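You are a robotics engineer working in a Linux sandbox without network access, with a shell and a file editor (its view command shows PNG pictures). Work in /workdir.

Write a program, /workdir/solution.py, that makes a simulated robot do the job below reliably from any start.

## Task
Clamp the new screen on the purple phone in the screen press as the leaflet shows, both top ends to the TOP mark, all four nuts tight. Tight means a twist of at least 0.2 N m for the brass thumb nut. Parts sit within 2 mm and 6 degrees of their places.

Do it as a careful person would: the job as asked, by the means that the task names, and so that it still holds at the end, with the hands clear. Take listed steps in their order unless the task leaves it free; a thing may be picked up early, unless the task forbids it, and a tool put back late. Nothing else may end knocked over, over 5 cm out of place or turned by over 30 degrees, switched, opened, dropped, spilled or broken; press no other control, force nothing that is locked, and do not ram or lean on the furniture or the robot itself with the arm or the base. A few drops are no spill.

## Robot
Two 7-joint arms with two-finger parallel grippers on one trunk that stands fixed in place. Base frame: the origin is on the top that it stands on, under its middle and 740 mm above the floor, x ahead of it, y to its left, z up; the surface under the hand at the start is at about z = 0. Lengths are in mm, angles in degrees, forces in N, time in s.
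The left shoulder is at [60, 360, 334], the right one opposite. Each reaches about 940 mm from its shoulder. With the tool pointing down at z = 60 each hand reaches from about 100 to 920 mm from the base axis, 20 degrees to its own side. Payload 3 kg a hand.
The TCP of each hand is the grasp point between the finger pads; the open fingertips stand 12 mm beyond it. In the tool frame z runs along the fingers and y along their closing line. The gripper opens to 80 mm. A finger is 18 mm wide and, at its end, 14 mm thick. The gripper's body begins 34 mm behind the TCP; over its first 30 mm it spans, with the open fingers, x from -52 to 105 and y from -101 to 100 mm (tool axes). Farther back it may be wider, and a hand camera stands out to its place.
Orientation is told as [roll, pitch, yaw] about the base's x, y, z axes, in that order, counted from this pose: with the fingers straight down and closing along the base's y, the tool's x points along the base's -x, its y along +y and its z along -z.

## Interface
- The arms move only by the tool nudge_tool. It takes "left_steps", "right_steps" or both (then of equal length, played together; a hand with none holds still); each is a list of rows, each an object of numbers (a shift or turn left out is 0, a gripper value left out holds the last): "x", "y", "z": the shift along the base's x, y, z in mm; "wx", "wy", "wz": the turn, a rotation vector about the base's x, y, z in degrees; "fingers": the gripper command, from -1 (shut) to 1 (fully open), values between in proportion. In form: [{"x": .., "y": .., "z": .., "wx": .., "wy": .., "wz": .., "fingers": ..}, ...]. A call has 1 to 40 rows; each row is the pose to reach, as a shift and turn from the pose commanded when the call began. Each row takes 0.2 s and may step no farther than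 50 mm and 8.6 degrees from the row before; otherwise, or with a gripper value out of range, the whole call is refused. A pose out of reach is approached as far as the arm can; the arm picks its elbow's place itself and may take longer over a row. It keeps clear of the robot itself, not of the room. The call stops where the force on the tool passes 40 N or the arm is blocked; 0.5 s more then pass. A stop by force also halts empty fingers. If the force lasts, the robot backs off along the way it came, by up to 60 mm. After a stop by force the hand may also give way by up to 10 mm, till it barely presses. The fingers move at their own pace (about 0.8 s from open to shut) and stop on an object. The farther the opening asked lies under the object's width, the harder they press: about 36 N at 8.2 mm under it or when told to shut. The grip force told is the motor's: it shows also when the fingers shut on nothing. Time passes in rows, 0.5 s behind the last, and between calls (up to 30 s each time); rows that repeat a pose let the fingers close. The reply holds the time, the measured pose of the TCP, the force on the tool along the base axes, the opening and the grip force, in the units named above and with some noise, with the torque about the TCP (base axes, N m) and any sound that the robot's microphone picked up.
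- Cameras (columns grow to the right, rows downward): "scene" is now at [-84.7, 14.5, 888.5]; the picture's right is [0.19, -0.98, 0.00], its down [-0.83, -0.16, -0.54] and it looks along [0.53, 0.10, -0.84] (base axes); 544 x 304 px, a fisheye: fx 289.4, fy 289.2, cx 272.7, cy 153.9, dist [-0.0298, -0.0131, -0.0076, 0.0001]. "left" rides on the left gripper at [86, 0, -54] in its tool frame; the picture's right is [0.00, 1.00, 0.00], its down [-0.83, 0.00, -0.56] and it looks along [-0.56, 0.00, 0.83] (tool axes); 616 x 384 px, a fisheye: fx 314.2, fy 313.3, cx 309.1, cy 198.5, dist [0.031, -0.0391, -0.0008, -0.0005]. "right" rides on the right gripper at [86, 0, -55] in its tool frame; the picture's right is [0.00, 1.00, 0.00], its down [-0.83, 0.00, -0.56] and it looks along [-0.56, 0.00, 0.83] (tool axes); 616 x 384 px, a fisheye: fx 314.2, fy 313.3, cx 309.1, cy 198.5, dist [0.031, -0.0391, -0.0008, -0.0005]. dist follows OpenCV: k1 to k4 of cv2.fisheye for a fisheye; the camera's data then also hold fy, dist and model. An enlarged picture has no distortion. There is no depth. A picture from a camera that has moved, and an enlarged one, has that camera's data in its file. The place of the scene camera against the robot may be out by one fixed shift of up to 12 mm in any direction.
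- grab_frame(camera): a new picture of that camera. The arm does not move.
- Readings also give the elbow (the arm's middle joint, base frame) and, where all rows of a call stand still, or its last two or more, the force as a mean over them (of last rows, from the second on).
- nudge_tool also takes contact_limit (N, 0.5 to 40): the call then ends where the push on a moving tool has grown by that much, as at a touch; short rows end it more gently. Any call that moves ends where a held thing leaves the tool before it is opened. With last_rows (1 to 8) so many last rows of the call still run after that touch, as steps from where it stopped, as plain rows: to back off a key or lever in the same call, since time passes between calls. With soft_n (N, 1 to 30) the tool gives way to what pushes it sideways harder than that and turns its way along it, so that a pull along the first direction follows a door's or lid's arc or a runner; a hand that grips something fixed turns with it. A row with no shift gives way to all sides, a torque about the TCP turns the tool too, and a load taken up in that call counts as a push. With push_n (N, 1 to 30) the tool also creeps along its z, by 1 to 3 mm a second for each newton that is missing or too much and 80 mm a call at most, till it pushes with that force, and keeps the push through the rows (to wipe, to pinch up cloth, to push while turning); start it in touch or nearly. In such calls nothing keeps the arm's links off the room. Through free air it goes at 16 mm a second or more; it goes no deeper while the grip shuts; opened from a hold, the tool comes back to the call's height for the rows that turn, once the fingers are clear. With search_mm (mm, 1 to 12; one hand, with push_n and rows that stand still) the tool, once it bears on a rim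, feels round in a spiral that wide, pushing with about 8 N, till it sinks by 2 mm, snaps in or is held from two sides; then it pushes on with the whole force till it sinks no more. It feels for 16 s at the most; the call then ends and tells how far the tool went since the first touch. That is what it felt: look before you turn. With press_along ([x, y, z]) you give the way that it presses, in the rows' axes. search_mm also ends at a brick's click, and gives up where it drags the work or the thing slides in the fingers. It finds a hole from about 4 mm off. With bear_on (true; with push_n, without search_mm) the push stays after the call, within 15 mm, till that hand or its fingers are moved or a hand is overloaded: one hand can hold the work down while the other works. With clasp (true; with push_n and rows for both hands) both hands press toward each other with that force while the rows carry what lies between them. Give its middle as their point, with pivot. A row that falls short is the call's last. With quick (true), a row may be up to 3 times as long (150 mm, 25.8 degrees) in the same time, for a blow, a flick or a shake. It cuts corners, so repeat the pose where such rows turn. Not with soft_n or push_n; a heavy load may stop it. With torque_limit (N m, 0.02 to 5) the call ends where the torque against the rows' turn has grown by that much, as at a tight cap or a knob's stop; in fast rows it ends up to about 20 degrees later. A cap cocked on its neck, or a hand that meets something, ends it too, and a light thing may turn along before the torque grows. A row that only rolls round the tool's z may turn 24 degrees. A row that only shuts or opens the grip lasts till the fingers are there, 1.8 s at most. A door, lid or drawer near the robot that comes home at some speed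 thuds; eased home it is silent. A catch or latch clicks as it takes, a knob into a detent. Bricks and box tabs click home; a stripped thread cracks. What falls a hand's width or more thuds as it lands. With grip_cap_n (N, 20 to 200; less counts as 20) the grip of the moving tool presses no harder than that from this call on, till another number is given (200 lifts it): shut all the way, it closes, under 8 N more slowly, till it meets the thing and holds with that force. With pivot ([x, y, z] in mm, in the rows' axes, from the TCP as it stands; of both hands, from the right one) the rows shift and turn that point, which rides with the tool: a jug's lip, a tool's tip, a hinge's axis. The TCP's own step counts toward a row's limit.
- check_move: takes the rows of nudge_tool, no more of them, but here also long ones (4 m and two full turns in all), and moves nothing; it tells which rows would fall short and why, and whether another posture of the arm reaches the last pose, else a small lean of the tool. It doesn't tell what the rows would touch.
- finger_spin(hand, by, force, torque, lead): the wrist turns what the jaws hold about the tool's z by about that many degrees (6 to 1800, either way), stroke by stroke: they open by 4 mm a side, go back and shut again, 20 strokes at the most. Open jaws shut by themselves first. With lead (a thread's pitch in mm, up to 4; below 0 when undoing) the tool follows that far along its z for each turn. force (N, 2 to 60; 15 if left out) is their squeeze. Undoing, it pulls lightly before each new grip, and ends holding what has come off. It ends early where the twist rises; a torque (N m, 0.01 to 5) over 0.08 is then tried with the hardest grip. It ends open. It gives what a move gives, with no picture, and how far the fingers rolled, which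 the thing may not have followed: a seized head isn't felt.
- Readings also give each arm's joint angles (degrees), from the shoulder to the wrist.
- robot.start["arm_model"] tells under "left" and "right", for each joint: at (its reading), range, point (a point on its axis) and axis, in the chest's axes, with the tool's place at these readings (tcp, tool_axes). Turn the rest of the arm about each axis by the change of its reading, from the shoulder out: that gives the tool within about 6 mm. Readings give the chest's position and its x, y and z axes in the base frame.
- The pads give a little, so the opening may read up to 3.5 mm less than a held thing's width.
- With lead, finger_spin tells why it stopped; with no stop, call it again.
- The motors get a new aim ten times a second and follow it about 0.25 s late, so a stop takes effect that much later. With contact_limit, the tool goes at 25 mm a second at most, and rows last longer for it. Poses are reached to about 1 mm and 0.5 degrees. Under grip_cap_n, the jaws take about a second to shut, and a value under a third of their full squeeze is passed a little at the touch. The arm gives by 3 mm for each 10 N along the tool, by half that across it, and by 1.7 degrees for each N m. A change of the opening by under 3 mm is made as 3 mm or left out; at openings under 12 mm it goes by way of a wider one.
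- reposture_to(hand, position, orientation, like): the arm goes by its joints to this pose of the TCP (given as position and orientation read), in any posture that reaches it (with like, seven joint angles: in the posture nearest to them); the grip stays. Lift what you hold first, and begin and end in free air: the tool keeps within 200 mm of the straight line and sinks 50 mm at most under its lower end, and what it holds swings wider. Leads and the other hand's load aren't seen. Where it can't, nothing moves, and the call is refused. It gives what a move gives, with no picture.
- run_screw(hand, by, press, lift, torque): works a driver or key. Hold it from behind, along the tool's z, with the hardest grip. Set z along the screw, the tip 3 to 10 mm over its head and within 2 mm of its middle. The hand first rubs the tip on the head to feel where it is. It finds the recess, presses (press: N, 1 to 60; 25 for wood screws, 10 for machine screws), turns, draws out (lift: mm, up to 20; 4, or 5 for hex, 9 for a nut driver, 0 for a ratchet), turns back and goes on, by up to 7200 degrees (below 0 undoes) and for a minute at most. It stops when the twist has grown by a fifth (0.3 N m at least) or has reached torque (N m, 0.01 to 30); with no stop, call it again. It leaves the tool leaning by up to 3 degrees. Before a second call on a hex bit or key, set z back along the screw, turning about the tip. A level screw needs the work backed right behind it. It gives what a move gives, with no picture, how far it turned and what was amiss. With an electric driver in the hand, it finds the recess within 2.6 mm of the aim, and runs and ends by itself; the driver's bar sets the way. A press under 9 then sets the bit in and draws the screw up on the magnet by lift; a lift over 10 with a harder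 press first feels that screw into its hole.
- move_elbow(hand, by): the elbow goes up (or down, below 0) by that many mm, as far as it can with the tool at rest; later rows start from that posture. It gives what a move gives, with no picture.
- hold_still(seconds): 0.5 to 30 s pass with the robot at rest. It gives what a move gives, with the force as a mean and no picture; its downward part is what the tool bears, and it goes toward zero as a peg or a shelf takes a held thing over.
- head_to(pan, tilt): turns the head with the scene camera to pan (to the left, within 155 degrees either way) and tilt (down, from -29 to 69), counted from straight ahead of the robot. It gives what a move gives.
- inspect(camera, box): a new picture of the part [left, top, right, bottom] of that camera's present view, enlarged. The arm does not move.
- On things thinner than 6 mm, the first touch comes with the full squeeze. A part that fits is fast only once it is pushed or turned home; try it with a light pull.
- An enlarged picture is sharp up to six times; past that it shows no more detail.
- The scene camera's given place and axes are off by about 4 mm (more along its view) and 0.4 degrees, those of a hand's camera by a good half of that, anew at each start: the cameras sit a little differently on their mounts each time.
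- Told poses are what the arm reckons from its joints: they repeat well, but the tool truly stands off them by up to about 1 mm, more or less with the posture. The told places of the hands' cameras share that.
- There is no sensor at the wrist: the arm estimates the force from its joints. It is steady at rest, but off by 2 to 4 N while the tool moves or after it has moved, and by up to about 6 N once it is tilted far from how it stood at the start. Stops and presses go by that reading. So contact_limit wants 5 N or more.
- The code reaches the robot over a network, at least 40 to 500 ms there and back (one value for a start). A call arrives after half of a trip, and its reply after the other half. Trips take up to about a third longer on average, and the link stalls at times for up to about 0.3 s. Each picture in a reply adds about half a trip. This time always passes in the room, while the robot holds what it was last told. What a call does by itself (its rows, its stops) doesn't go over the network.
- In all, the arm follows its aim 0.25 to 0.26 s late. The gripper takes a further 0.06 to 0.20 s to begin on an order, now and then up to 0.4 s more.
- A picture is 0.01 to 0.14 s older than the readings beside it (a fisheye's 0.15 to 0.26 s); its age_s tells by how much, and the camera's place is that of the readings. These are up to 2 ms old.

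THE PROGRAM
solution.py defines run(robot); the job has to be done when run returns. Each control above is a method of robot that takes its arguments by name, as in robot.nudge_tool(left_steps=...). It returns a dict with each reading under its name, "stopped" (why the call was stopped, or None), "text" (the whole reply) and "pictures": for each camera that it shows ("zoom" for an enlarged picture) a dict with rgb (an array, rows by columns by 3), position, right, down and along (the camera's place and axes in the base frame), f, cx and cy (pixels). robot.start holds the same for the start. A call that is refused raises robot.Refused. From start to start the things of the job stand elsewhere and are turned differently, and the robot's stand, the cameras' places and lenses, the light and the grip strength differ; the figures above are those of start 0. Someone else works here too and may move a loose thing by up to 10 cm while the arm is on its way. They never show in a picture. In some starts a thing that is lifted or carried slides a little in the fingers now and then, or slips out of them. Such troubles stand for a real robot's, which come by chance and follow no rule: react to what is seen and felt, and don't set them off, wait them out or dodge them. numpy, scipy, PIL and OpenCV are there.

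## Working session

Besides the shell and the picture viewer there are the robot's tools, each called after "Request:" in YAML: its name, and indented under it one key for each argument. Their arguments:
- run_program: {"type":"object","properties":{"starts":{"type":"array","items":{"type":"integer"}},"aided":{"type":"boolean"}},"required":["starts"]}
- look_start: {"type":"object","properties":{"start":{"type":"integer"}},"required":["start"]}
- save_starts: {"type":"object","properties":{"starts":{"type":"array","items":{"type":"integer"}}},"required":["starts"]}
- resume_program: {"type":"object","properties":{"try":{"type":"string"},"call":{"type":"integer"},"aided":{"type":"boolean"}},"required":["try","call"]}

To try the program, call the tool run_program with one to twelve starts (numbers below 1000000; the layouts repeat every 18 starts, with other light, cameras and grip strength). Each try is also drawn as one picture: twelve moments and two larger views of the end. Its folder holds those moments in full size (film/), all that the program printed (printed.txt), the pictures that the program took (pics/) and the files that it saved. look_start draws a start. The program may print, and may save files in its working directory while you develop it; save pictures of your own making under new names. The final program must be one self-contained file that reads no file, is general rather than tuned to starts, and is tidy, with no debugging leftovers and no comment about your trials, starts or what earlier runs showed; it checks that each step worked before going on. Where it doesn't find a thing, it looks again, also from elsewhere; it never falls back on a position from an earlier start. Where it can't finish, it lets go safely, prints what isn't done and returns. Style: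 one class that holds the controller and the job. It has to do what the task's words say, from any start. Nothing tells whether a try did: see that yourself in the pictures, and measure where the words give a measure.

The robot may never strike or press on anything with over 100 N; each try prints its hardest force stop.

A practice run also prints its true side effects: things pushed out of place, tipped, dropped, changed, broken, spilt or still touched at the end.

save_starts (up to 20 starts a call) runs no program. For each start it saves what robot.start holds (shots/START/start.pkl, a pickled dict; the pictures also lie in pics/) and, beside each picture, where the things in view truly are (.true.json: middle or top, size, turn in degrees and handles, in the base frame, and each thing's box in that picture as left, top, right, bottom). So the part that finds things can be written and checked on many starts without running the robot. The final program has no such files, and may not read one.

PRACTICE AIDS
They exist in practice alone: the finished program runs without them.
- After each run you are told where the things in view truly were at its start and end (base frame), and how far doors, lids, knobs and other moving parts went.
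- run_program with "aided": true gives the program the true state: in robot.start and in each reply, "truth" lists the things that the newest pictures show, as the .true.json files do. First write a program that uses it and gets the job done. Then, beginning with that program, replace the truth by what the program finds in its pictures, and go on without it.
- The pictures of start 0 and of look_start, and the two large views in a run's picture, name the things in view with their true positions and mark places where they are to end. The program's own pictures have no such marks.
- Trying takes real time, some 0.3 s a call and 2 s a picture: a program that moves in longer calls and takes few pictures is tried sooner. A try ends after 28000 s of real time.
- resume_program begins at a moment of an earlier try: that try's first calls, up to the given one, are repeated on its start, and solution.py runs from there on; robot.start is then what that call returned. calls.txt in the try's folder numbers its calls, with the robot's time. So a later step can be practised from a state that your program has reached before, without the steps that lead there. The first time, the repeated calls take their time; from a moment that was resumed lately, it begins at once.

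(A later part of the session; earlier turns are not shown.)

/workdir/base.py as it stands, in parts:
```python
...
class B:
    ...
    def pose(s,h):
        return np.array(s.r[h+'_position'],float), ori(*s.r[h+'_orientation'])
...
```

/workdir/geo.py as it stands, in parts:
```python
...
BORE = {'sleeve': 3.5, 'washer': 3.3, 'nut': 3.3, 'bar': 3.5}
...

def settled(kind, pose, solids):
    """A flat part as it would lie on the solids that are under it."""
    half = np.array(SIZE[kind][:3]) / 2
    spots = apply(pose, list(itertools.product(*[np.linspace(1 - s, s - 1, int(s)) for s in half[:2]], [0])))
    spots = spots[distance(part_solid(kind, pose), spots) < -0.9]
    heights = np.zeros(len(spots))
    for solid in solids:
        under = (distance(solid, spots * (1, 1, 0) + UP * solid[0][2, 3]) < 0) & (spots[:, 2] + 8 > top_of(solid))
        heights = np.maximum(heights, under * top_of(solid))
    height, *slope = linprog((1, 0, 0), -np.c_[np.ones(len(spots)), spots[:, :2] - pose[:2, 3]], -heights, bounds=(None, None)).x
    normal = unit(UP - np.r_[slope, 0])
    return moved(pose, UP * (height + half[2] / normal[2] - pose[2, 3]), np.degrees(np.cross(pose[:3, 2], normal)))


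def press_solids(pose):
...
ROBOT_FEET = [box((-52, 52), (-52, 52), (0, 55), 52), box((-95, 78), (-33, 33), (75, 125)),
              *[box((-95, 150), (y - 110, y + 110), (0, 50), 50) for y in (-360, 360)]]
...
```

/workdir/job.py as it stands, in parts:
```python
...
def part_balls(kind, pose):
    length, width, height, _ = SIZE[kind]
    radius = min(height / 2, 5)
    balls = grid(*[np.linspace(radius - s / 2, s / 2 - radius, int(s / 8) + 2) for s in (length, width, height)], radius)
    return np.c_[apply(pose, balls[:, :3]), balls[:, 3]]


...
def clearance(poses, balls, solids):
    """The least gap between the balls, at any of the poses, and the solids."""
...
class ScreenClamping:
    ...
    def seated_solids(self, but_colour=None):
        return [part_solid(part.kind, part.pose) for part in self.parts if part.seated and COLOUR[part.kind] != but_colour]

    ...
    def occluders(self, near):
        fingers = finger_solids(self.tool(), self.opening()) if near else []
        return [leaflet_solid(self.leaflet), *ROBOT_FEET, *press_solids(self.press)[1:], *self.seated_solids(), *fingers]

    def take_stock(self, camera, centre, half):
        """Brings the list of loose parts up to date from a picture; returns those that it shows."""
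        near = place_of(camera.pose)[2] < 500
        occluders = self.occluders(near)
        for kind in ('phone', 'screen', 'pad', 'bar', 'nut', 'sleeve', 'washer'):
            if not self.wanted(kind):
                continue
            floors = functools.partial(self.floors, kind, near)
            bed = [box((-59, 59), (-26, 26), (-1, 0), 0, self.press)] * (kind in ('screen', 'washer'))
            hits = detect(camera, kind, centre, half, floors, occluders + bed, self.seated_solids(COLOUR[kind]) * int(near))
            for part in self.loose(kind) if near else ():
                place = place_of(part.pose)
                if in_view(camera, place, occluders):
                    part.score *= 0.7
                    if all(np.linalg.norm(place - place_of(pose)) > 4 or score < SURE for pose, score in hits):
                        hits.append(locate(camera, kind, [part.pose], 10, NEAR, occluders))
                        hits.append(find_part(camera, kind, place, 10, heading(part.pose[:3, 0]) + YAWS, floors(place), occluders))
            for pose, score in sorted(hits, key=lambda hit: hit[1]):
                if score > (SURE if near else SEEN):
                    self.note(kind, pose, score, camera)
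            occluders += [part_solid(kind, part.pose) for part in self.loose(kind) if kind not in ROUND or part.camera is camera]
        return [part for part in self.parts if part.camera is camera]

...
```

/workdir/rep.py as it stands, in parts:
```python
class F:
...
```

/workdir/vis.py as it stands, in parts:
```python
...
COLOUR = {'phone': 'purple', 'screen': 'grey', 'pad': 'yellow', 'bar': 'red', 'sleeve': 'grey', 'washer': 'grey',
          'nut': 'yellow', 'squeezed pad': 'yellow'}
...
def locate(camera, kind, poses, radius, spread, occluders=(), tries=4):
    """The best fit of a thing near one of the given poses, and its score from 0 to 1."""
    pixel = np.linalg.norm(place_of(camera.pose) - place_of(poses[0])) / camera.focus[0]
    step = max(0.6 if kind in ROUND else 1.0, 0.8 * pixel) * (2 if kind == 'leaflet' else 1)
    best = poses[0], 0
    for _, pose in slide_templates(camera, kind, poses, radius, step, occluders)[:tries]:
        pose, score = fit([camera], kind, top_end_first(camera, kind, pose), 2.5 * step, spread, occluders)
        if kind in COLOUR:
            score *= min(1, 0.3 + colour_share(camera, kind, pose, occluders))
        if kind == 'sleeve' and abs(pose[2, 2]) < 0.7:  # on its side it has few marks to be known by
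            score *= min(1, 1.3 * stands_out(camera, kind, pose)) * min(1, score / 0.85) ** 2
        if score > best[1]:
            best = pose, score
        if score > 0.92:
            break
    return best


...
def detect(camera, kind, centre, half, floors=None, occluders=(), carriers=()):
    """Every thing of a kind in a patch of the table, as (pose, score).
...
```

```bash
cd /workdir && sed -n 730,1075p job.py
```

```text
            self.snags += [box((-7, 7), side * (self.opening() / 2 + np.array([3, 12])), (TIP, TIP + 2), 0, self.tool()) for side in (-1, 1)]
            raise RuntimeError('a finger met something beside the ' + part.kind)
        self.snags, self.dragged = [], []
        self.set_fingers(0, grip_cap_n=22 if part.kind in ('screen', 'pad') else 200)
        self.held, self.grasp = part, inverse(part.pose) @ self.tool()
        self.check_grip()
        over_studs = BED_TOP + STUD_TOP + 8 - height_span(part.kind, part.pose)[0]
        self.glide(raised(pose, max(top + 10, over_studs * self.at_press(part, SIZE[part.kind][0] / 3))), 10)

    def drag_out(self, part):
        """Draws a part that the fingers cannot get round toward the open, with the shut fingertips pressed on it."""
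        kind, solids, body = part.kind, self.obstacles(part), part_balls(part.kind, raised(part.pose, 1.5))
        flat = moved(levelled(part.pose), UP * (self.underside(part) + SIZE[kind][2] / 2 + 3 - part.pose[2, 3]))
        grasps = [grasp for cost, grasp in self.grasps(kind, (0,), (0,)) if cost == 0][:12:2]

        def merit(way):
            room = max(self.room_for(kind, grasp, moved(flat, way), solids) for grasp in grasps)
            jam = min(clearance([shift(*way * share) for share in np.linspace(0.1, 1, 10)], body, solids), 0)
            return min(room, 4) + 2 * jam - np.linalg.norm(way) / 30 - 6 * sum(angle(way, old) < 40 for old in self.dragged)

        ways = [turn(z=direction)[:3, 0] * length for direction in range(0, 360, 15) for length in (14, 28, 50)]
        for way, along in itertools.product(sorted(ways, key=merit, reverse=True), (0,) if kind in ROUND else (0, 40, -40)):
            spot = apply(part.pose, (along, 0, 0)) + 5 * unit(way)
            spot[2] = (body[:, 2] + body[:, 3])[np.linalg.norm((body[:, :3] - spot)[:, :2], axis=1) < 14].max() - 1.5 + TIP
            steps = [shift(*way * share) for share in np.linspace(0, 1, int(np.linalg.norm(way) / 2))]
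            for pose in sorted((tool_pose(spot, yaw) for yaw in range(0, 360, 15)), key=lambda pose: self.strain(self.hand, pose))[:18]:
                path = [raised(pose, 20)] + [step @ pose for step in steps[::3]]
                if clearance(path, hand_balls(0), solids) > 1 and self.try_travel(raised(pose, 55), 0, [raised(pose, 22)]):
                    self.dragged.append(way)
                    self.feel_down(raised(pose, -8), 1.5, 6)
                    self.follow([step @ self.aim[self.hand] for step in steps], push_n=7, press_along=[0, 0, -1])
                    self.aim[self.hand], part.pose = self.tool(), moved(part.pose, way / 2)
                    return self.back_out()
        raise RuntimeError('there is no way to take the ' + kind)

    def grips(self):
        return -5 < self.opening() - grip_width(self.held.kind, self.grasp) < 2

    def check_grip(self):
        if not self.grips():
            raise RuntimeError('the %s is not in the fingers' % self.held.kind)

    def sight_in_hand(self, camera):
        """Measures how the held part sits in the fingers."""
        kind, frame = {'pad': 'squeezed pad'}.get(self.held.kind, self.held.kind), self.tool() @ DOWN
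        camera, fingers = posed(camera, inverse(frame) @ camera.pose), finger_solids(DOWN, self.opening())
        expected, rolls = DOWN @ inverse(self.grasp), (0, -8, 8) if kind == 'washer' else (0,)  # only a washer may sit askew
        poses = [moved(expected, UP * z, (roll, pitch, 0)) for z in (0, -3, 3) for pitch in (0, -4, 4, -9, 9, -16, 16) for roll in rolls]
        pose, score = fit([camera], kind, expected, 2, (4, 2, 3, .2, .4 if kind in ROUND else 3, 1), fingers)
        slid, better = locate(camera, kind, poses, 12, (4, 2, 3, max(1, *rolls), 6, 1), fingers)
        if max(score, better) < SEEN:
            raise RuntimeError('the %s is not to be seen in the fingers' % kind)
        if better > score + 0.08:
            pose = moved(slid, rotation=-rotation_between(expected, slid) * (1, 0, 0))
        if kind in ROUND:  # its distance is the least sure: within that doubt it is taken not to have slid sideways
            sight = unit(place_of(pose) - place_of(camera.pose))
            pose = moved(pose, sight * np.clip((expected[0, 3] - pose[0, 3]) / sight[0], -2.5, 2.5))
        self.grasp = inverse(pose) @ DOWN

    def look_ahead(self):
        """A picture of what lies at the fingers and before them."""
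        return self.zoom(self.hand, apply(self.tool(), (0, 0, 25)), 110)

    def sight_press(self, camera, reach=30):
        """The press, as this picture shows it; where it has moved, the records follow."""
        known, hiding = self.press_seen_by[self.hand], finger_solids(self.tool(), self.opening())
        hiding += [part_solid(part.kind, self.tool() @ inverse(self.grasp) if part is self.held else part.pose)
                   for part in self.parts if not part.seated]
        for model in ['press'] + ['loaded press'] * (not self.wanted('bar')):
            press, score = fit([camera], model, known, 2.5, (1.5, 1.5, 1, .2, .2, .4), hiding + self.seated_solids())
            if score > 0.6:
                break
        else:
            poses = [moved(known, rotation=UP * yaw) for yaw in np.arange(-10, 11) * reach / 30]
            found, _ = locate(camera, model, poses, reach, (5, 5, 1, .2, .2, 2), hiding)
            loads = [(found @ inverse(known) @ pose, *shape) for pose, *shape in self.seated_solids()]
            press, score = max((press, score), fit([camera], model, found, 2, (2, 2, 1, .2, .2, 1), hiding + loads),
                               key=lambda result: result[1])
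        if score < 0.4:
            self.press_lost = True
            raise RuntimeError('the press is not where it was')
        self.press_lost = False
        change = moved(levelled(press), UP * (known - press)[2, 3]) @ inverse(known)
        if np.abs(change @ known @ shift(52, 38) - known @ shift(52, 38))[:2, 3].max() > 1.5 or np.abs(press - known)[:2, 3].max() > 1.5:
            self.press = change @ self.press
            self.press_seen_by = {hand: change @ pose for hand, pose in self.press_seen_by.items()}
            for part in self.parts:
                part.pose = change @ part.pose if part.seated else part.pose
        return press

    def seat_part(self, seat):
        """Lowers the held part to its seat."""
        kind = self.held.kind
        underside = seat[2, 3] - SIZE[kind][2] / 2
        entry = max((STUD_TOP if kind in BORE else GUIDE_TOP) - underside, 0)
        goal = self.press_seen_by[self.hand] @ seat @ self.grasp
        above = raised(goal, STUD_TOP + 12 - underside)
        self.travel(above, then=self.between(above, raised(goal, entry + 12), 10))
        for _ in range(4):
            self.check_grip()
            camera = self.look_ahead()
            self.sight_in_hand(camera if kind not in ROUND else self.zoom(self.hand, apply(self.tool(), (0, 0, 10)), 30))
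            target = self.sight_press(camera) @ seat
            self.unsure = True
            self.glide(raised(target @ self.grasp, entry + 12))
            if self.lower(target):
                return
            self.glide(raised(self.aim[self.hand], (target @ self.grasp - self.tool())[2, 3] + entry + 12), 10)
        raise RuntimeError('the %s does not go down to its seat' % kind)

    def lower(self, target):
        """Feels the held part down to its seat; returns whether it is home."""
        kind, goal = self.held.kind, target @ self.grasp
        home = goal[2, 3] + max(overhang(kind, self.grasp, target), 0)  # the fingertips may land first
        for attempt in range(4):
            self.feel_down(moved(goal, UP * (home - goal[2, 3] - 1.5)), 1.5, 12 if attempt else 8)
            self.check_grip()
            gap = self.tool()[2, 3] - home
            rise = self.rise_of_top_end() if kind in MARKINGS else 0
            if abs(rise) > 2:  # that end is caught on the guides
                goal = moved(goal, -np.sign(rise) * 1.1 * target[:3, 0] * (attempt % 2 == 0))
                self.play([moved(goal, UP * (self.tool()[2, 3] - goal[2, 3] + 2))])
                continue
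            if gap < (1.6 if kind in BORE else 2.5):
                return True
            self.follow([self.aim[self.hand]], push_n=8, search_mm=3 if kind in BORE else 2, press_along=[0, 0, -1])
            self.aim[self.hand] = self.tool()
            goal = moved(goal, (*(self.tool() - goal)[:2, 3], 0))
            if kind in BORE and self.tool()[2, 3] < home + 2.3:
                return True
            if self.tool()[2, 3] > home + gap - 1.5:
                break
        return False

    def rise_of_top_end(self):
        """How much higher the held part's top end is than its other end."""
        self.sight_in_hand(self.zoom(self.hand, apply(self.tool(), (0, 0, 12)), 110))
        return (self.tool() @ inverse(self.grasp))[2, 0] * SIZE[self.held.kind][0]

    def set_down(self, target):
        goal = target @ self.grasp
        top = TRAVEL_FLOOR + 10
        self.travel(raised(goal, top), then=self.between(raised(goal, top), raised(goal, 14), 10))
        self.feel_down(raised(goal, -1), 1.5, 6)
        self.let_go()

    def let_go(self):
        self.set_fingers(grip_width(self.held.kind, self.grasp) + 2 * JAW_GAP)
        self.held.pose, self.held = self.tool() @ inverse(self.grasp), None
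        self.back_out()

    def back_out(self):
        clear = backed(self.aim[self.hand], 25)
        self.play(self.between(self.aim[self.hand], clear, 7) + self.between(clear, raised(clear, max(95 - clear[2, 3], 1)), 15))

    def unwind(self):
        """Rolls the open hand back from near the end of the wrist's range."""
        excess = HANDS[self.hand] * (self.reading[self.hand + '_joint angles'][6] + 45)
        if abs(excess) > 90:
            self.play([self.aim[self.hand] @ turn(z=roll) for roll in np.linspace(0, 0.6 * excess, 14)[1:]])

    def spin(self, seat, height):
        """Turns the nut between the fingers, which stands that high over its seat; returns whether it has become tight."""
        for _ in range(6):
            if not self.held:
                place = apply(self.sight_press(self.look_ahead()) @ seat, (0, 0, height + NUT_GRIP))
                self.feel_down(tool_pose(place, yaw_and_lean(self.tool())[0]), 2)
            self.held = None
            reply = self.call('finger_spin', hand=self.hand, by=720, force=15, torque=TORQUE, lead=PITCH)
            self.aim[self.hand] = self.tool()
            if self.opening() < SIZE['nut'][0] + 2 * JAW_GAP:
                self.set_fingers(SIZE['nut'][0] + 3 * JAW_GAP)
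            self.unwind()
            height = max(height - reply.get('fingers rolled', 0) / 360 * PITCH, 0)
            if reply['stopped']:
                break
        self.back_out()
        return 'torque asked' in (reply['stopped'] or '')

    def sight_seat(self, kind, seat, others, aside=0):
        """How a part lies against its seat (None where there is none), past the other seated parts."""
        like = moved(self.tool(), rotation=UP * aside)
        camera = self.look_at(place_of(self.press @ seat), 85 if kind in ROUND else 115, 110, like)
        target = self.sight_press(camera) @ seat
        if kind in ROUND:
            camera = self.zoom(self.hand, place_of(target), 50)
        hiding = press_solids(self.press)[1:] + [part_solid(part.kind, part.pose) for part in others]
        pose, score = max((fit([camera], kind, raised(target, z), 2.5, (2, 2, 2, 3, 3, 3), hiding)
                           for z in ((0, 3, 6) if kind == 'nut' else (0,))), key=lambda result: result[1])
        if score * min(1, 0.3 + colour_share(camera, kind, pose, hiding)) > SURE:
            return inverse(target) @ top_end_first(camera, kind, pose)

    def confirm(self, kind, seat, aside=0):
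        """Looks whether a part sits in a seat, and enters it in the list if so."""
        error = self.sight_seat(kind, seat, [part for part in self.parts if part.seated], aside)
        if error is None or angle(error[:3, 2], UP) > 5 or abs(heading(error[:3, 0])) > 3.5:
            return False
        if np.linalg.norm(error[:2, 3]) > (1.4 if kind == 'pad' else 2.5) or not -2.5 < error[2, 3] < 3 + THREAD_RUN * (kind == 'nut'):
            return False
        pose = self.press @ seat
        self.parts = [part for part in self.parts if part.kind != kind or np.linalg.norm((part.pose - pose)[:2, 3]) > 13]
        self.parts.append(SimpleNamespace(kind=kind, pose=pose, score=1, seated=True, camera=None))
        self.unsure = False
        return True

    def fetch(self, kind, seat):
        """Picks up a part of a kind and returns the plan for it, or draws one into the open."""
        if not self.loose(kind):
            self.search(kind)
        parts = [part for part in self.loose(kind) if self.at_press(part, 15)] or self.loose(kind)
        plans = [plan for part in parts for plan in itertools.islice(self.direct_plans(part, seat), 1)]
        plans = plans or [plan for part in parts for plan in itertools.islice(self.staging_plans(part), 1)]
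        plan = min(plans, key=lambda plan: plan.cost - 3 * plan.part.score, default=None)
        part = plan.part if plan else max(parts, key=lambda part: part.score)
        hand = plan.hand if plan else self.easier_hand(place_of(part.pose) + 100 * UP)
        for _ in range(3):
            self.use_calibrated(hand)
            part = self.examine(part, plan.part.pose @ plan.grasp if plan else self.tool())
            plan = next((plan for plan in itertools.islice(self.plans_for(part, seat), 30)
                         if plan.hand != hand or self.feasible(plan)), None)
            if not plan:
                break
            if plan.hand == hand:
                self.pick(plan)
                return plan
            hand = plan.hand
        self.snags = []
        self.drag_out(part)

    def install(self, kind, seat):
        """Takes a part one stage on; returns whether it is in its seat now."""
        if self.unsure and self.hand and self.confirm(kind, seat, 90):
            return True
        self.unsure = False
        plan = self.fetch(kind, seat)
        if not plan:
            return False
        if not plan.direct:
            self.set_down(plan.target)
            return False
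        seat = inverse(self.press) @ plan.target
        self.seat_part(raised(seat, THREAD_RUN * (kind == 'nut')))
        if kind == 'nut' and plan.grasp[2, 2] < -0.98:
            plan.part.pose = plan.target
            self.spin(seat, THREAD_RUN)
        else:
            self.let_go()
        if not self.confirm(kind, seat):
            raise RuntimeError('the %s is not seen to sit in its place' % kind)
        return True

    def tighten(self, seat):
        """Tries a nut once more; returns whether it is down and tight."""
        place = place_of(self.press @ seat)
        others = [part for part in self.parts if part.seated and np.linalg.norm(place_of(part.pose) - place) > 1]
        self.use_calibrated(self.easier_hand(place + NUT_GRIP * UP, True))
        before = self.sight_seat('nut', seat, others)
        if before is None:
            raise RuntimeError('a nut is not to be seen on its stud')
        height = before[2, 3] * (before[2, 3] > 1.5)
        over = tool_pose(apply(self.press_seen_by[self.hand] @ seat, (0, 0, 30 + NUT_GRIP)))
        over = moved(over, rotation=UP * self.arm_bearing(self.hand, over)[1])
        self.travel(over, 40, [raised(over, -10)])
        return self.spin(seat, height) and height == 0

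    def comb(self, camera, kind, centre, yaws):
        """Tries a kind of part at every spot round a place, where its colour may not tell it from what it lies on."""
        step, occluders = 28 if kind in ROUND else 50, self.occluders(True)
        for offset in sorted(itertools.product(range(-4, 5), range(-4, 5), [0]), key=np.linalg.norm):
            place = centre + step * np.array(offset)
            if len(self.loose(kind)) < self.wanted(kind) and distance(press_solids(self.press)[0], place * (1, 1, 0)) < 20:
                pose, score = find_part(camera, kind, place, step / 2 + 2, yaws, self.floors(kind, True, place), occluders)
                if score > 0.75:
                    self.note(kind, pose, score, camera)

    def look_for(self, kind, place, yaws):
        """Looks from up to three sides for a part that is missing from the list."""
        place = np.r_[place[:2], self.floors(kind, True, place)[-1] + 5]
        for aside in (0, 120, 120):
            camera = self.look_at(place, 150, 150, moved(self.tool(), rotation=UP * aside))
            self.take_stock(camera, place, 190)
            self.comb(camera, kind, place, yaws)
            if len(self.loose(kind)) == self.wanted(kind):
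                break

    def recover(self):
        """Empties the hand after a mishap and brings it up."""
        if self.hand is None:
            return
        self.aim[self.hand], dropped = self.tool(), None
        if self.held and not self.grips():
            dropped, self.held = self.held, None
            dropped.pose = self.tool() @ inverse(self.grasp)
            self.set_fingers(self.opening() + 2 * JAW_GAP)
        start = self.tool()
        for clear in (raised(start, max(125 - start[2, 3], 5)), backed(start, 50), moved(start, (30, 0, 50))):
            if self.in_reach(self.between(start, clear, 8)):
                self.glide(clear, 8)
                break
        if dropped:
            self.unsure |= self.at_press(dropped, 20)
            self.forget(dropped)
            self.look_for(dropped.kind, place_of(dropped.pose), heading(dropped.pose[:3, 0]) + np.arange(-30, 31, 5))
        elif self.held:
            plans = self.plans(self.held, [(0, self.grasp, self.resting_places(self.held))], hands=[self.hand])
            plan = next(filter(self.feasible, itertools.islice(plans, 10)), None)
            self.set_down(plan.target if plan else self.held.pose)
        if self.press_lost:
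            self.sight_press(self.look_at(place_of(self.press), 200, 200), 110)

    def persist(self, action, *arguments):
        """Repeats an action till it reports success; returns whether it did."""
        troubled = False
        for _ in range(TRIES):
            try:
                if troubled:
                    self.recover()
                troubled = False
                if action(*arguments):
                    return True
            except (RuntimeError, self.robot.Refused) as trouble:
                print(trouble)
                troubled = True
        return False

    def agenda(self):
        return ([('find the press and the parts', self.get_bearings)]
                + [('fit the ' + kind, self.install, kind, seat) for kind, seat in STEPS]
                + [('tighten the nut', self.tighten, seat) for kind, seat in STEPS if kind == 'nut'])

    def run(self):
        agenda = self.agenda()
        while agenda and self.persist(*agenda[0][1:]):
            agenda.pop(0)
        for action in [self.recover] * bool(agenda) + [self.park]:
            self.persist(lambda: action() or True)
        undone = ['%s (%d)' % (task, len(list(items))) for task, items in itertools.groupby(item[0] for item in agenda)]
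        print('Not done: ' + ', '.join(undone) if undone else 'The screen is clamped and all four nuts are tight.')


def run(robot):
    ScreenClamping(robot).run()
```

```bash
cd /workdir && cat devtail.py stress.py exp.py build.py mk.py summ.py cases.py t39.py t35.py t30.py t38.py st.py
```

```text
import sys, time as _t, pickle as _pk, traceback as _tb
np.set_printoptions(suppress=True,precision=2,linewidth=200)
_print=print
def print(*a,**k):
    if 'file' not in k:
        _print('PRINT',*a,file=_LOG,flush=True)
        if not str(a[0]).startswith(('Not','The','calls')): return
    _print(*[str(x)[:70] for x in a] if 'file' not in k else a,**k)
_LOG=open('log.txt','w')
def log(*a): print(*a,file=_LOG,flush=True)
def desc(p): return '%s yaw %.1f tilt %.1f'%(place_of(p),heading(p[:3,0]),angle(p[:3,2],UP))
def tdesc(p): y,l=yaw_and_lean(p); return '%s yaw %.1f lean %s'%(place_of(p),y,l[:2])
def err(a,b): return 'd%s r%s'%(place_of(a)-place_of(b),rotation_between(b,a))
_N={'calls':0,'pics':0}
C=ScreenClamping
def wrapm(name,before=None,after=None):
    f=getattr(C,name)
    def g(self,*a,**k):
        if before: before(self,*a,**k)
        t=_t.process_time()
        r=f(self,*a,**k)
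        if after: after(self,r,_t.process_time()-t,*a,**k)
        return r
    setattr(C,name,g)
_P={}
def _watch(s):
    for t in s.reading.get('truth',[]):
        if 'press base' in t['name'] or 'phone body' in t['name'] and t['centre'][2]==21:
            c=np.array(t['centre'][:2])
            if np.abs(c-_P.setdefault('c',c)).max()>1.5: log('PRINT-ish PRESS MOVED',_P['c'],c); _P['c']=c
def _call(self,r,dt,control,**k):
    _N['calls']+=1; h=self.hand
    if control in('inspect','grab_frame'):
        _N['pics']+=1; _watch(self); log('   #%d %s %s'%(_N['calls'],control,k)); return
    if h and h+'_position' in r:
        o={a:b for a,b in k.items() if 'steps' not in a and control in('nudge_tool',)}
        log('   #%d t%.0f %s %s %s p%s o%s F%s w%.1f g%.0f el%s q7=%.0f q4=%.0f q3=%.0f%s'%(_N['calls'],r['time'],control,h[0],o or '',r[h+'_position'],r[h+'_orientation'],r[h+'_ft_force'],r[h+'_grip_width'],r[h+'_grasp_force'],[round(v) for v in r[h+'_elbow']],r[h+'_joint angles'][6],r[h+'_joint angles'][3],r[h+'_joint angles'][2],' STOP '+r['stopped'].replace('the force on the tool','F')[:90] if r['stopped'] else ''))
        extra=[l for l in r['text'].split('\n') if not l.startswith(('time','left_','right_','chest','head pan'))]
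        extra=[l for l in extra if "joints allow" not in l and not l.startswith(('stops so far','stopped in row'))]
        if extra: log('      TEXT',extra)
wrapm('call',after=_call)
def _reach(self,r,dt,poses):
    _N['calls']+=1
    if not r: log('   #%d out of reach'%_N['calls'],tdesc(poses[-1]),self.robot_text)
_cm=None
def _truth(self,kind,place):
    T=[t for t in self.reading.get('truth',[]) if {'phone':'body'}.get(kind,kind) in t['name'].split()[-1]]
    if not T: return ''
    t=min(T,key=lambda t:np.linalg.norm(np.array(t['centre'])-place)); return ' TRUE %s yaw %s tilt %s'%(t['centre'],t['yaw'],t['tilt'])
wrapm('in_reach',after=_reach)
wrapm('calibrate',after=lambda s,r,dt,h:log('CAL',h,err(s.mount_error[h],np.eye(4)),desc(s.press_seen_by[h]),'%.1fs'%dt))
wrapm('take_stock',after=lambda s,r,dt,*a:log('STOCK %.1fs'%dt,*['\n     %s %s %.2f'%(p.kind,desc(p.pose),p.score)+_truth(s,p.kind,place_of(p.pose)) for p in r]))
wrapm('feasible',after=lambda s,ok,dt,r:log('PLAN',ok,r.part.kind,'direct' if r.direct else 'staging',r.hand,'cost %.2f pick %s put %s'%(r.cost,tdesc(r.part.pose@r.grasp),tdesc(r.target@r.grasp))))
_G={}
wrapm('sight_in_hand',before=lambda s,c:_G.update(g=s.grasp),after=lambda s,r,dt,c:log('INHAND',s.held.kind,err(DOWN@inverse(s.grasp),DOWN@inverse(_G['g'])),'now',desc(DOWN@inverse(s.grasp))))
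wrapm('sight_press',after=lambda s,r,dt,c,*a:log('PRESS',err(r,s.press_seen_by[s.hand])))
wrapm('feel_down',after=lambda s,r,dt,g,*a,**k:log('FELT',err(s.tool(),g)))
_fit=fit
def fit(cams,kind,pose,reach,spread,occ=()):
    r=_fit(cams,kind,pose,reach,spread,occ)
    import sys
    who=sys._getframe(1).f_code.co_name
    if who not in('locate','sight_seat','<genexpr>'): log('  fit',who,kind,'%.2f'%r[1],err(r[0],pose))
    return r
def _save(self,tag):
    st={k:v for k,v in vars(self).items() if k not in('robot','reading')}
    st['lens']={n:SimpleNamespace(**{**vars(c),'image':np.zeros(c.image.shape[:2]+(0,))}) for n,c in self.lens.items()}
    for p in st['parts']: p.camera=None
    _pk.dump(st,open('state_%d.pkl'%_N['calls'],'wb')); log('=====',tag,'call',_N['calls'])
wrapm('persist',before=lambda s,a,*r:_save(s,'%s %s'%(a.__name__,[x if isinstance(x,str) else x[:2,3] for x in r])))
wrapm('recover',before=lambda s:_save(s,'recover'))
wrapm('sight_seat',after=lambda s,r,dt,k,*a:log('SEAT',k,None if r is None else err(r,np.eye(4))))
wrapm('note',after=lambda s,r,dt,k,p,sc,c:sys._getframe(2).f_code.co_name=='comb' and log('DROPPED',k,desc(p),sc,_truth(s,k,place_of(p))))
class _Robot:
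    def __init__(s,r): s._r=r; s.start=r.start; s.Refused=r.Refused
    def __getattr__(s,n):
        f=getattr(s._r,n)
        if n!='check_move': return f
        def g(**k):
            r=f(**k); C.robot_text=r['text'][:250]; return r
        return g
wrapm('drag_out',before=lambda s,p:log('PRINT-ish DRAG',p.kind,desc(p.pose)),after=lambda s,r,dt,p:log('DRAGGED',desc(p.pose),'%.1fs'%dt))
wrapm('comb',after=lambda s,r,dt,*a:log('COMB %.1fs'%dt))
RESUME=None
SKIP=0
_agenda=C.agenda
C.agenda=lambda s:_agenda(s)[SKIP:]
def job(j): j.run()
def run(robot):
    robot=_Robot(robot); t0=_t.time()
    try:
        if RESUME:
            j=C.__new__(C); vars(j).update(_pk.loads(RESUME)); j.robot,j.reading=robot,dict(robot.start)
        else: j=C(robot)
        job(j)
    except Exception:
        log(_tb.format_exc()); _print(_tb.format_exc()[-150:])
    print('calls',_N,'cpu %.0f real %.0f'%(_t.process_time(),_t.time()-t0))
TRIES=30
_seat=C.seat_part
_rng=None
def _drop(s,seat):
    global _rng
    if _rng is None: _rng=np.random.default_rng(SEED+int(abs(s.shoulder['left'][0]*1000+s.press[0,3]*1000)))
    kind=s.held.kind
    if DROPS.get(kind,0)<=0 or _rng.random()>CHANCE.get(kind,1): return _seat(s,seat)
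    DROPS[kind]-=1
    goal=s.press_seen_by[s.hand]@seat@s.grasp
    above=raised(goal,STUD_TOP+12-(seat[2,3]-SIZE[kind][2]/2))
    poses=next(s.routes(above))
    left=np.array([np.linalg.norm((p-above)[:2,3]) for p in poses])
    k=int(np.argmin(np.abs(left-_rng.uniform(10,150))))
    if k>6: s.play(poses[:k-5]); poses=poses[k-5:]; k=5
    poses=poses[:k+3]
    R=s.rows(poses+poses[-1:]*2)
    for r in R[s.hand+'_steps'][k:]: r['fingers']=min((s.opening()+14)/40-1,1.)
    s.call('nudge_tool',**R); s.aim[s.hand]=poses[-1]
    s.call('hold_still',seconds=1.5)
    log('PRINT-ish TESTDROP',kind)
    raise RuntimeError('test drop')
C.seat_part=_drop
_lf=C.look_for
def _look_for(s,kind,place,yaws):
    try: _lf(s,kind,place,yaws)
    finally:
        T=[t for t in s.reading.get('truth',[]) if {'phone':'body'}.get(kind,kind) in t['name'].split()[-1]]
        log('LANDED',kind,len(s.loose(kind)),s.wanted(kind),[(apply(inverse(s.press),t['centre']).round().tolist(),t['tilt']) for t in T],'|',[(apply(inverse(s.press),place_of(p.pose)).round().tolist(),round(angle(p.pose[:3,2],UP)),round(p.score,2)) for p in s.loose(kind)])
C.look_for=_look_for
C.agenda=lambda s:_agenda(s)[SKIP:LAST]
SEED=1; DROPS={'phone':2,'screen':3,'pad':2}; CHANCE={}; LAST=4
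import sys
def body(f): return ''.join(l for l in open(f) if not l.startswith(('from geo import','from vis import')))
s=open('geo.py').read().rstrip()+'\n\n\n'+body('vis.py').rstrip()+'\n\n\n'+body('job.py')
for f in sys.argv[1:]: s+='\n\n'+open(f).read()
open('solution.py','w').write(s)
compile(s,'solution.py','exec'); print(len(s.splitlines()),'lines')
import sys,subprocess
# mk.py state.pkl : dev build that resumes from a saved state
open('_res.py','w').write('RESUME=%r\n'%open(sys.argv[1],'rb').read())
subprocess.run(['python','build.py','devtail.py','exp.py','_res.py'])
import sys,glob,re
for d in sorted(glob.glob('runs/%s_start*'%sys.argv[1]),key=lambda d:int(d.split('start')[1])):
    if len(sys.argv)>2 and d.split('start')[1] not in sys.argv[2:]: continue
    try: L=open(d+'/log.txt').read().split('\n')
    except Exception: print(d,'no log'); continue
    step='';out=[]
    for i,l in enumerate(L):
        if l.startswith('=====') and 'recover' not in l and 'lambda' not in l: step=re.sub(r"array|[\[\]\(\)' ]|install|\.",'',l[6:].replace(' call ','@'))
        if 'test drop' in l or 'TESTDROP' in l or 'is clamped' in l: continue
        if l.startswith('PRINT') and 'calls' not in l or 'Error' in l: out.append((i+1,step,re.sub(r'was stopped in row \d+ | hand\)','',l[6:110].replace('; the commanded pose','|').split('|')[0])))
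        if l.startswith('LANDED'): out.append((i+1,'',re.sub(r'\.0|,','',l[7:])))
    print(d.split('/')[1]); 
    prev=None;n=0;seen={}
    for i,step,k in out:
        key=re.sub(r'[-\d. ]','',k)
        seen[key]=seen.get(key,0)+1
        if k!=prev and (seen[key]<=3 or not step and seen[key]<=7): print('  L%d %s %s'%(i,step,k))
        prev=k
    print('   ',{k[:25]:v for k,v in seen.items() if v>3})
from t35 import *
import os,pickle
def cases(runid,kinds=None):
    """(run, state call, picture call, kind, true centre, tilt, yaw) for each near picture taken while a dropped part lay somewhere"""
    out=[]
    for run in sorted(glob.glob('runs/%s_start*'%runid),key=lambda d:int(d.split('start')[1])):
        L=open(run+'/log.txt').read().split('\n'); st=None
        for i,l in enumerate(L):
            m=re.match(r'===== recover call (\d+)',l)
            if m: st=int(m.group(1)); pics=[]
            m=re.match(r"   #(\d+) inspect {'camera': '(left|right)",l)
            if m and st: pics.append(int(m.group(1)))
            if l.startswith('LANDED') and st:
                kind=l.split()[1]; T=eval(l.split(' ',4)[4].split(' | ')[0])
                if not kinds or kind in kinds: out.append((run,st,list(pics),kind,T,i+1))
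                st=None
    return out
def prep(run,st,call,kind):
    j,c=setup(run,st,call); place=None
    if j.held:
        part=j.held; j.held=None; j.forget(part)
        L=open(run+'/log.txt').read().split('\n'); i=[k for k,l in enumerate(L) if l.startswith('===== recover call %d'%st)][0]
        l=[l for l in L[:i] if ' p[' in l][-1]; p,o=[eval(x) for x in re.search(r'p(\[.*?\]) o(\[.*?\])',l).groups()]
        pose=tool_pose(p,o[2],o[1],o[0])@inverse(j.grasp); place=place_of(pose); yaws=heading(pose[:3,0])+np.arange(-30,31,5)
        place[2]=j.floors(kind,True,place)[-1]+5
        return j,c,place,yaws
if __name__=='__main__':
    ims=[]
    for run,st,pics,kind,T,line in cases('023'):
        if (run[-2:].strip('t'),line) in (('17',200),('11',294),('14',316)):
            j,c,place,yaws=prep(run,st,pics[0],kind)
            j.parts=[p for p in j.parts if p.seated or p.kind!='washer']
            j.take_stock(c,place,190); j.comb(c,kind,place,yaws)
            p=j.loose(kind)[0]; occ=j.occluders(True); e=place_of(c.pose)
            print(run,desc(inverse(j.press)@p.pose),p.score,len(visible_edges(kind,p.pose,e,occ)[0])/len(visible_edges(kind,p.pose,e)[0]),colour_share(c,kind,p.pose,occ))
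            ims.append(cv2.resize(draw(c,[(kind,p.pose)],occ),(520,520)))
    cv2.imwrite('v/a.png',np.hstack(ims))
from cases import *
import sys
from multiprocessing import Pool
def one(a):
    run,st,pics,kind,T,line=a
    r=prep(run,st,pics[0],kind)
    if not r: return None
    j,c,place,yaws=r; t=time.process_time()
    j.parts=[p for p in j.parts if p.seated or p.kind==kind or p.kind!='washer']
    w=j.wanted; j.wanted=lambda k:w(k) if k==kind else 0
    n0=len(j.loose(kind)); j.take_stock(c,place,190); how='stock' if len(j.loose(kind))>n0 else 'comb'; j.comb(c,kind,place,yaws)
    P=[p for p in j.loose(kind) if p.camera is c]
    out='%s:%d %s %s %.0fs'%(run.split('start')[1],line,kind,how,time.process_time()-t)
    for p in P:
        q=apply(inverse(j.press),place_of(p.pose)); tt=min(T,key=lambda t:np.linalg.norm(q-t[0]))
        out+=' | true %s t%d d%s t%.0f s%.2f'%(np.array(tt[0]).astype(int),tt[1],(q-tt[0]).round(1),angle(p.pose[:3,2],UP),p.score)
    return out if P else out+' NONE %s'%T
if __name__=='__main__':
    with Pool(2) as p:
        for o in p.imap(one,cases(sys.argv[1],sys.argv[2:])):
            if o: print(o,flush=True)
from t23 import *
import sys
def setup(run,st,call):
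    j=state('%s/state_%d.pkl'%(run,st))
    L=open(run+'/log.txt').read().split('\n')
    i=[k for k,l in enumerate(L) if l.startswith('   #%d inspect'%call)][0]
    hand=re.search(r"'camera': '(\w+)'",L[i]).group(1)
    l=[l for l in L[:i] if ' p[' in l][-1]
    p,o=[eval(x) for x in re.search(r'p(\[.*?\]) o(\[.*?\])',l).groups()]
    w=float(re.search(r' w([\d.]+)',l).group(1))
    j.hand=hand; j.reading={hand+'_position':p,hand+'_orientation':o,hand+'_grip_width':w}
    c=cam(pic_of(run,call)); c=posed(c,c.pose@j.mount_error[hand])
    return j,c
if __name__=='__main__':
    run='runs/022_start14'
    ims=[]
    for call in (74,77,91):
        j,c=setup(run,68,call); part=j.held; j.held=None; j.forget(part)
        occ=j.occluders(True)
        place=np.array([265,43,30.])
        for off in ((0,0,0),(0,50,0)):
            fl=j.floors('screen',True,place+off)
            pose,score=find_part(c,'screen',place+off,27,-90+np.arange(-30,31,5),fl,occ)
            print(call,fl,desc(pose),score)
        pose=shift(270,77,29)@turn(z=-90)@turn(y=3)
        pose,score=fit([c],'screen',pose,3,NEAR,occ); print('   from truth',desc(pose),score,colour_share(c,'screen',pose,occ))
        ims.append(draw(c,[('screen',pose)],occ))
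    cv2.imwrite('v/a.png',np.hstack([cv2.resize(i,(600,600)) for i in ims]))
from st import *
for f,kind,k in (('020_start5/state_164','sleeve',3),('020_start5/state_271','sleeve',3),('020_start14/state_171','sleeve',3),('020_start14/state_363','sleeve',3),('020_start13/state_167','sleeve',3),('020_start16/state_108','pad',0),('020_start7/state_429','nut',2),('020_start9/state_421','nut',2),('018_start16/state_472','nut',3)):
    j=state('runs/%s.pkl'%f) if '020' in f else None
    if j is None:
        j=_st=__import__('st')._state('runs/%s.pkl'%f); j.ribs=[]; j.snags=[]
    j.held=None
    print(f,j.hand)
    seat=[s for kk,s in STEPS if kk==kind][k]
    for p in j.loose(kind):
        print('  ',p.kind,desc(p.pose),'axis',p.pose[:3,2]); show(j,p,seat)
from t35 import *
import sys
def near_call(run,line):
    L=open(run+'/log.txt').read().split('\n')
    for l in L[line::-1]:
        m=re.match(r"   #(\d+) inspect",l)
        if m: return int(m.group(1))
ims=[]
for a in sys.argv[2:]:
    s,line=a.split(':'); run='runs/%s_start%s'%(sys.argv[1],s); n=near_call(run,int(line)-1)
    c=cam(pic_of(run,n)); im=np.clip(c.image[...,::-1]*(110/c.image.mean()),0,255).astype(np.uint8); im=cv2.resize(im,(440,440)); cv2.putText(im,'%s #%d'%(a,n),(5,20),0,.7,(0,0,255),2); ims.append(im)
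while len(ims)>3 and len(ims)%3: ims.append(ims[0]*0)
cv2.imwrite('v/a.png',np.vstack([np.hstack(ims[i:i+3]) for i in range(0,len(ims),3)]))
from job import *
import pickle,time
np.set_printoptions(suppress=True,precision=2,linewidth=170)
def desc(p): return '%s yaw %.1f tilt %.1f'%(place_of(p),heading(p[:3,0]),angle(p[:3,2],UP))
def tdesc(p): y,l=yaw_and_lean(p); return '%s yaw %.1f lean %s'%(place_of(p),y,l[:2])
def state(f):
    j=ScreenClamping.__new__(ScreenClamping); vars(j).update(pickle.load(open(f,'rb')))
    for k,v in dict(mat=j.press,barred={'left':[],'right':[]},press_lost=False).items():
        if not hasattr(j,k): setattr(j,k,v)
    for k,v in dict(laid_out={},dragged=[],misses=0).items():
        if not hasattr(j,k): setattr(j,k,v)
    return j
def show(j,part,seat,n=2):
    t=time.process_time()
    for p in itertools.islice(j.plans_for(part,seat),n):
        print('    ',p.hand,'direct' if p.direct else 'stage','%.2f'%p.cost,'pick',tdesc(part.pose@p.grasp),'put',tdesc(p.target@p.grasp),'' if p.direct else 'tilt %.0f'%angle(p.target[:3,2],UP),'%.1fs'%(time.process_time()-t))
    print('     done %.1fs'%(time.process_time()-t))
_state=state
def state(f):
    j=_state(f)
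    if not hasattr(j,'ribs'):
        j.ribs=[b for s in j.stands for b in ([s] if s[1][0]<20 else [box((a-3.5,a+3.5),(-24,24),(-5,5),0,s[0]) for a in (-39.5,39.5)])]
        j.snags=[]; j.unsure=j.upset
    return j
```

```bash
cd /workdir && cat rep.py && cat > e_f.py <<'EOF'
from rep import F
j=open('job.py').read()
def cut(name):
    global j
    a=j.index('def %s('%name); b=j.index('\n\n\n',a)+3
    s=j[a:b]; j=j[:a]+j[b:]; return s
moved=cut('grid')+cut('part_balls')+cut('clearance')
open('job.py','w').write(j)
g=F('geo.py'); g('def settled(',moved+'def settled(')
v=F('vis.py')
v("""        if kind == 'sleeve' and abs(pose[2, 2]) < 0.7:""","""        if kind in COLOUR and kind not in BORE:  # it cannot stand in something else
            score *= np.interp(clearance([pose], part_balls(kind, np.eye(4)), occluders), (-8, -2.5), (0.6, 1))
        if kind == 'sleeve' and abs(pose[2, 2]) < 0.7:""")
j=F('job.py')
j("*ROBOT_FEET, *press_solids(self.press)[1:], *self.seated_solids(), *fingers]","*ROBOT_FEET, *press_solids(self.press), *self.seated_solids(), *fingers]")
j("""            hits = detect(camera, kind, centre, half, floors, occluders + bed, self.seated_solids(COLOUR[kind]) * int(near))
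""","""            carriers = press_solids(self.press)[:1] + self.seated_solids(COLOUR[kind]) * int(near)
            hits = detect(camera, kind, centre, half, floors, occluders + bed, carriers)
""")
EOF
cp geo.py vis.py job.py bak/ ; python e_f.py && OMP_NUM_THREADS=1 timeout 560 python t39.py 023
```

```text
class F:
    def __init__(s,n): s.n=n; s.s=open(n).read()
    def __call__(s,a,b,n=1):
        assert s.s.count(a)==n,(s.s.count(a),a); s.s=s.s.replace(a,b); s.w()
    def between(s,a,b,new):
        assert s.s.count(a)==1,(s.s.count(a),a)
        i=s.s.index(a); j=s.s.index(b,i+1) if b else len(s.s); s.s=s.s[:i]+new+s.s[j:]; s.w()
    def w(s): open(s.n,'w').write(s.s)
0:84 phone stock 2s | true [-73 -12  12] t18 d[0.5 0.1 0.7] t19 s0.99
0:208 phone stock 1s | true [-138  107   -4] t9 d[-4.4  2.  -6.7] t9 s0.92
1:86 phone stock 2s | true [-43  -9  14] t8 d[ 1.1  0.2 -0.9] t9 s0.98
1:126 phone stock 2s | true [-30  -8  12] t7 d[ 0.7  0.3 -0.2] t8 s1.00
1:198 screen stock 2s | true [-147   28   -2] t3 d[ 0.4 -0.  -1. ] t3 s1.00
1:237 screen stock 1s | true [-130   26    4] t9 d[ 0.2 -0.4  0.2] t9 s1.00
1:277 screen stock 2s | true [-123   25    2] t12 d[2.7 0.2 2.9] t9 s1.03
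1:353 pad stock 0s | true [-35  17  16] t1 d[0.7 0.3 0.4] t1 s1.09
1:412 pad stock 0s | true [-53  22  16] t2 d[ 0.9 -0.   0.7] t2 s1.07
2:88 phone stock 1s | true [-112  -22    6] t14 d[ 0.8 -1.1  0.3] t14 s0.92
2:127 phone comb 9s | true [-85 -13  12] t18 d[ 1.4 -1.1 -0.7] t18 s0.96
2:205 screen stock 0s | true [-41   8  12] t3 d[ 0.4 -1.1  0.1] t3 s1.00
2:244 screen stock 0s | true [-41   8  12] t3 d[ 0.5 -0.6  0.1] t3 s1.01
2:282 screen stock 0s | true [-41  13  12] t3 d[ 0.3 -0.6 -0.1] t3 s0.99
2:321 screen stock 1s | true [-42   6  12] t2 d[ 0.6 -1.  -0.2] t2 s0.91
2:415 screen stock 0s | true [-30  16  12] t2 d[ 0.6 -1.2 -0.4] t2 s0.99
2:453 screen stock 0s | true [-27  14  12] t2 d[ 0.4 -1.  -0.3] t2 s1.00
2:526 pad stock 1s | true [-75  72   2] t16 d[ 0.5 -0.6  0.6] t16 s0.98
2:575 pad comb 9s NONE [([-65.0, 41.0, 30.0], 39)]
3:89 phone comb 9s | true [-47  -8  14] t8 d[ 0.1  0.7 -0.2] t9 s1.01
3:130 phone stock 1s | true [-23  -3  12] t6 d[-0.1  1.3 -1.4] t7 s1.03
3:205 screen stock 1s | true [-83  11   8] t18 d[-0.5  2.2  0.3] t18 s1.01
3:271 screen comb 6s | true [111  13   6] t8 d[ 0.4  1.  -0.3] t9 s0.97
3:310 screen comb 5s | true [87  9 10] t10 d[-0.1  1.5  0.1] t11 s0.99
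3:379 pad stock 0s | true [-123   54    8] t15 d[-0.5  2.6 -0.6] t15 s1.06
3:416 pad stock 1s | true [-101   43    8] t19 d[0.3 2.3 0.1] t20 s1.03
5:93 phone comb 4s | true [-38  -8  14] t7 d[-0.9  0.4 -1.2] t9 s1.00
5:136 phone comb 3s | true [-29  -7  12] t7 d[-1.   0.5 -0. ] t8 s1.02
5:211 screen stock 0s | true [-49  10  12] t3 d[-1.9  0.5 -1.4] t3 s0.99
5:265 screen stock 1s | true [ -46 -150  -16] t0 d[-0.9  0.   0.5] t0 s1.04
8:81 phone stock 1s | true [-234  -41   -2] t0 d[ 0.4  0.7 -0.5] t0 s0.94
8:113 phone stock 1s | true [-138  -24    0] t3 d[0.6 0.1 0.4] t3 s0.93
8:188 screen stock 2s | true [-156   28   -4] t3 d[0.5 0.5 0.6] t3 s1.01
8:232 screen comb 16s NONE [([-13.0, 3.0, 12.0], 2)]
8:800 screen comb 0s | true [-10   2  12] t2 d[-1.1 -0.5 -0.7] t2 s1.00
8:1008 screen stock 2s | true [-8  1 12] t2 d[-2.4 -1.7 -5.7] t8 s0.79
8:1213 pad stock 0s | true [-143   74    0] t12 d[-1.9 -1.1  0. ] t8 s1.07
8:1261 pad stock 0s | true [-109   63    2] t10 d[-0.6 -0.8 -0.9] t10 s0.99
11:90 phone stock 2s | true [-57  -9  16] t9 d[ 0.6  0.4 -0.7] t11 s0.95
11:131 phone stock 1s | true [-53  -8  14] t9 d[ 0.9 -0.3  0.6] t10 s0.97
11:205 screen stock 1s | true [-154   29   -4] t3 d[ 0.2 -0.2  0.7] t3 s1.02
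11:294 screen comb 19s NONE [([147.0, 13.0, -0.0], 10)]
11:357 screen comb 6s | true [93 -3  6] t16 d[0.9 0.6 0.3] t16 s1.02
11:443 pad stock 1s | true [-145   80    0] t10 d[ 0.3  0.3 -1.2] t11 s0.90
11:487 pad stock 0s | true [-41  21  16] t1 d[ 0.3 -0.   0.5] t2 s1.07
14:91 phone comb 9s | true [-49  -8  14] t8 d[0.4 0.4 0. ] t10 s0.97
14:132 phone comb 3s | true [-32  -4  12] t7 d[0.7 0.1 0. ] t8 s1.00
14:210 screen stock 2s | true [-36   6  12] t2 d[-0.1  0.4 -0. ] t2 s0.95
14:278 screen stock 1s | true [-37   1  12] t2 d[ 0.4 -0.1 -0.3] t2 s0.97
14:316 screen comb 1s | true [-22  -1  16] t3 d[-0.8  0.5 -3.4] t2 s0.98
14:375 screen stock 2s | true [ 0  0 14] t6 d[-0.   0.2 -0.9] t7 s0.97
14:1569 screen comb 1s | true [-2  0 14] t5 d[ 0.3  0.  -1.8] t5 s0.98
14:1928 pad stock 1s | true [-49  27  29] t40 d[ 0.9  0.4 -2.2] t39 s0.89
14:1993 pad stock 0s | true [-161  116   -8] t0 d[ 0.5  0.1 -0.5] t0 s0.97
14:2029 pad stock 1s | true [-45  25  27] t33 d[ 0.2  2.  -3.5] t19 s0.89
14:2070 pad stock 1s | true [-45  25  27] t33 d[ -0.9   2.  -12. ] t5 s0.81
14:2109 pad comb 11s NONE [([-43.0, 33.0, 31.0], 46)]
16:87 phone comb 9s | true [-48  -8  13] t8 d[0.9 0.5 0.8] t9 s0.99
16:184 phone stock 1s | true [ 44 -26  24] t44 d[ 0.6 -1.3 -1.3] t45 s0.83
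17:82 phone stock 1s | true [-144  -25    0] t3 d[ 1.1 -0.6  0.2] t3 s0.91
17:123 phone stock 2s | true [-128  -21    4] t12 d[ 5.5 -0.6  3.7] t9 s0.89
17:200 screen comb 9s | true [-43   9  12] t3 d[-0.   0.4  0.2] t3 s0.91
17:284 screen comb 3s | true [-30   6  12] t2 d[ 1.   0.7 -0.3] t2 s0.99
17:416 screen comb 2s | true [-27   6  12] t2 d[ 0.2  0.1 -0.3] t2 s0.99
17:509 pad stock 0s | true [-237  132   -8] t0 d[-0.1 -0.8 -0.5] t0 s1.07
17:549 pad stock 1s | true [-110   62    2] t10 d[ 0.7 -0.5 -0.9] t10 s0.95
```

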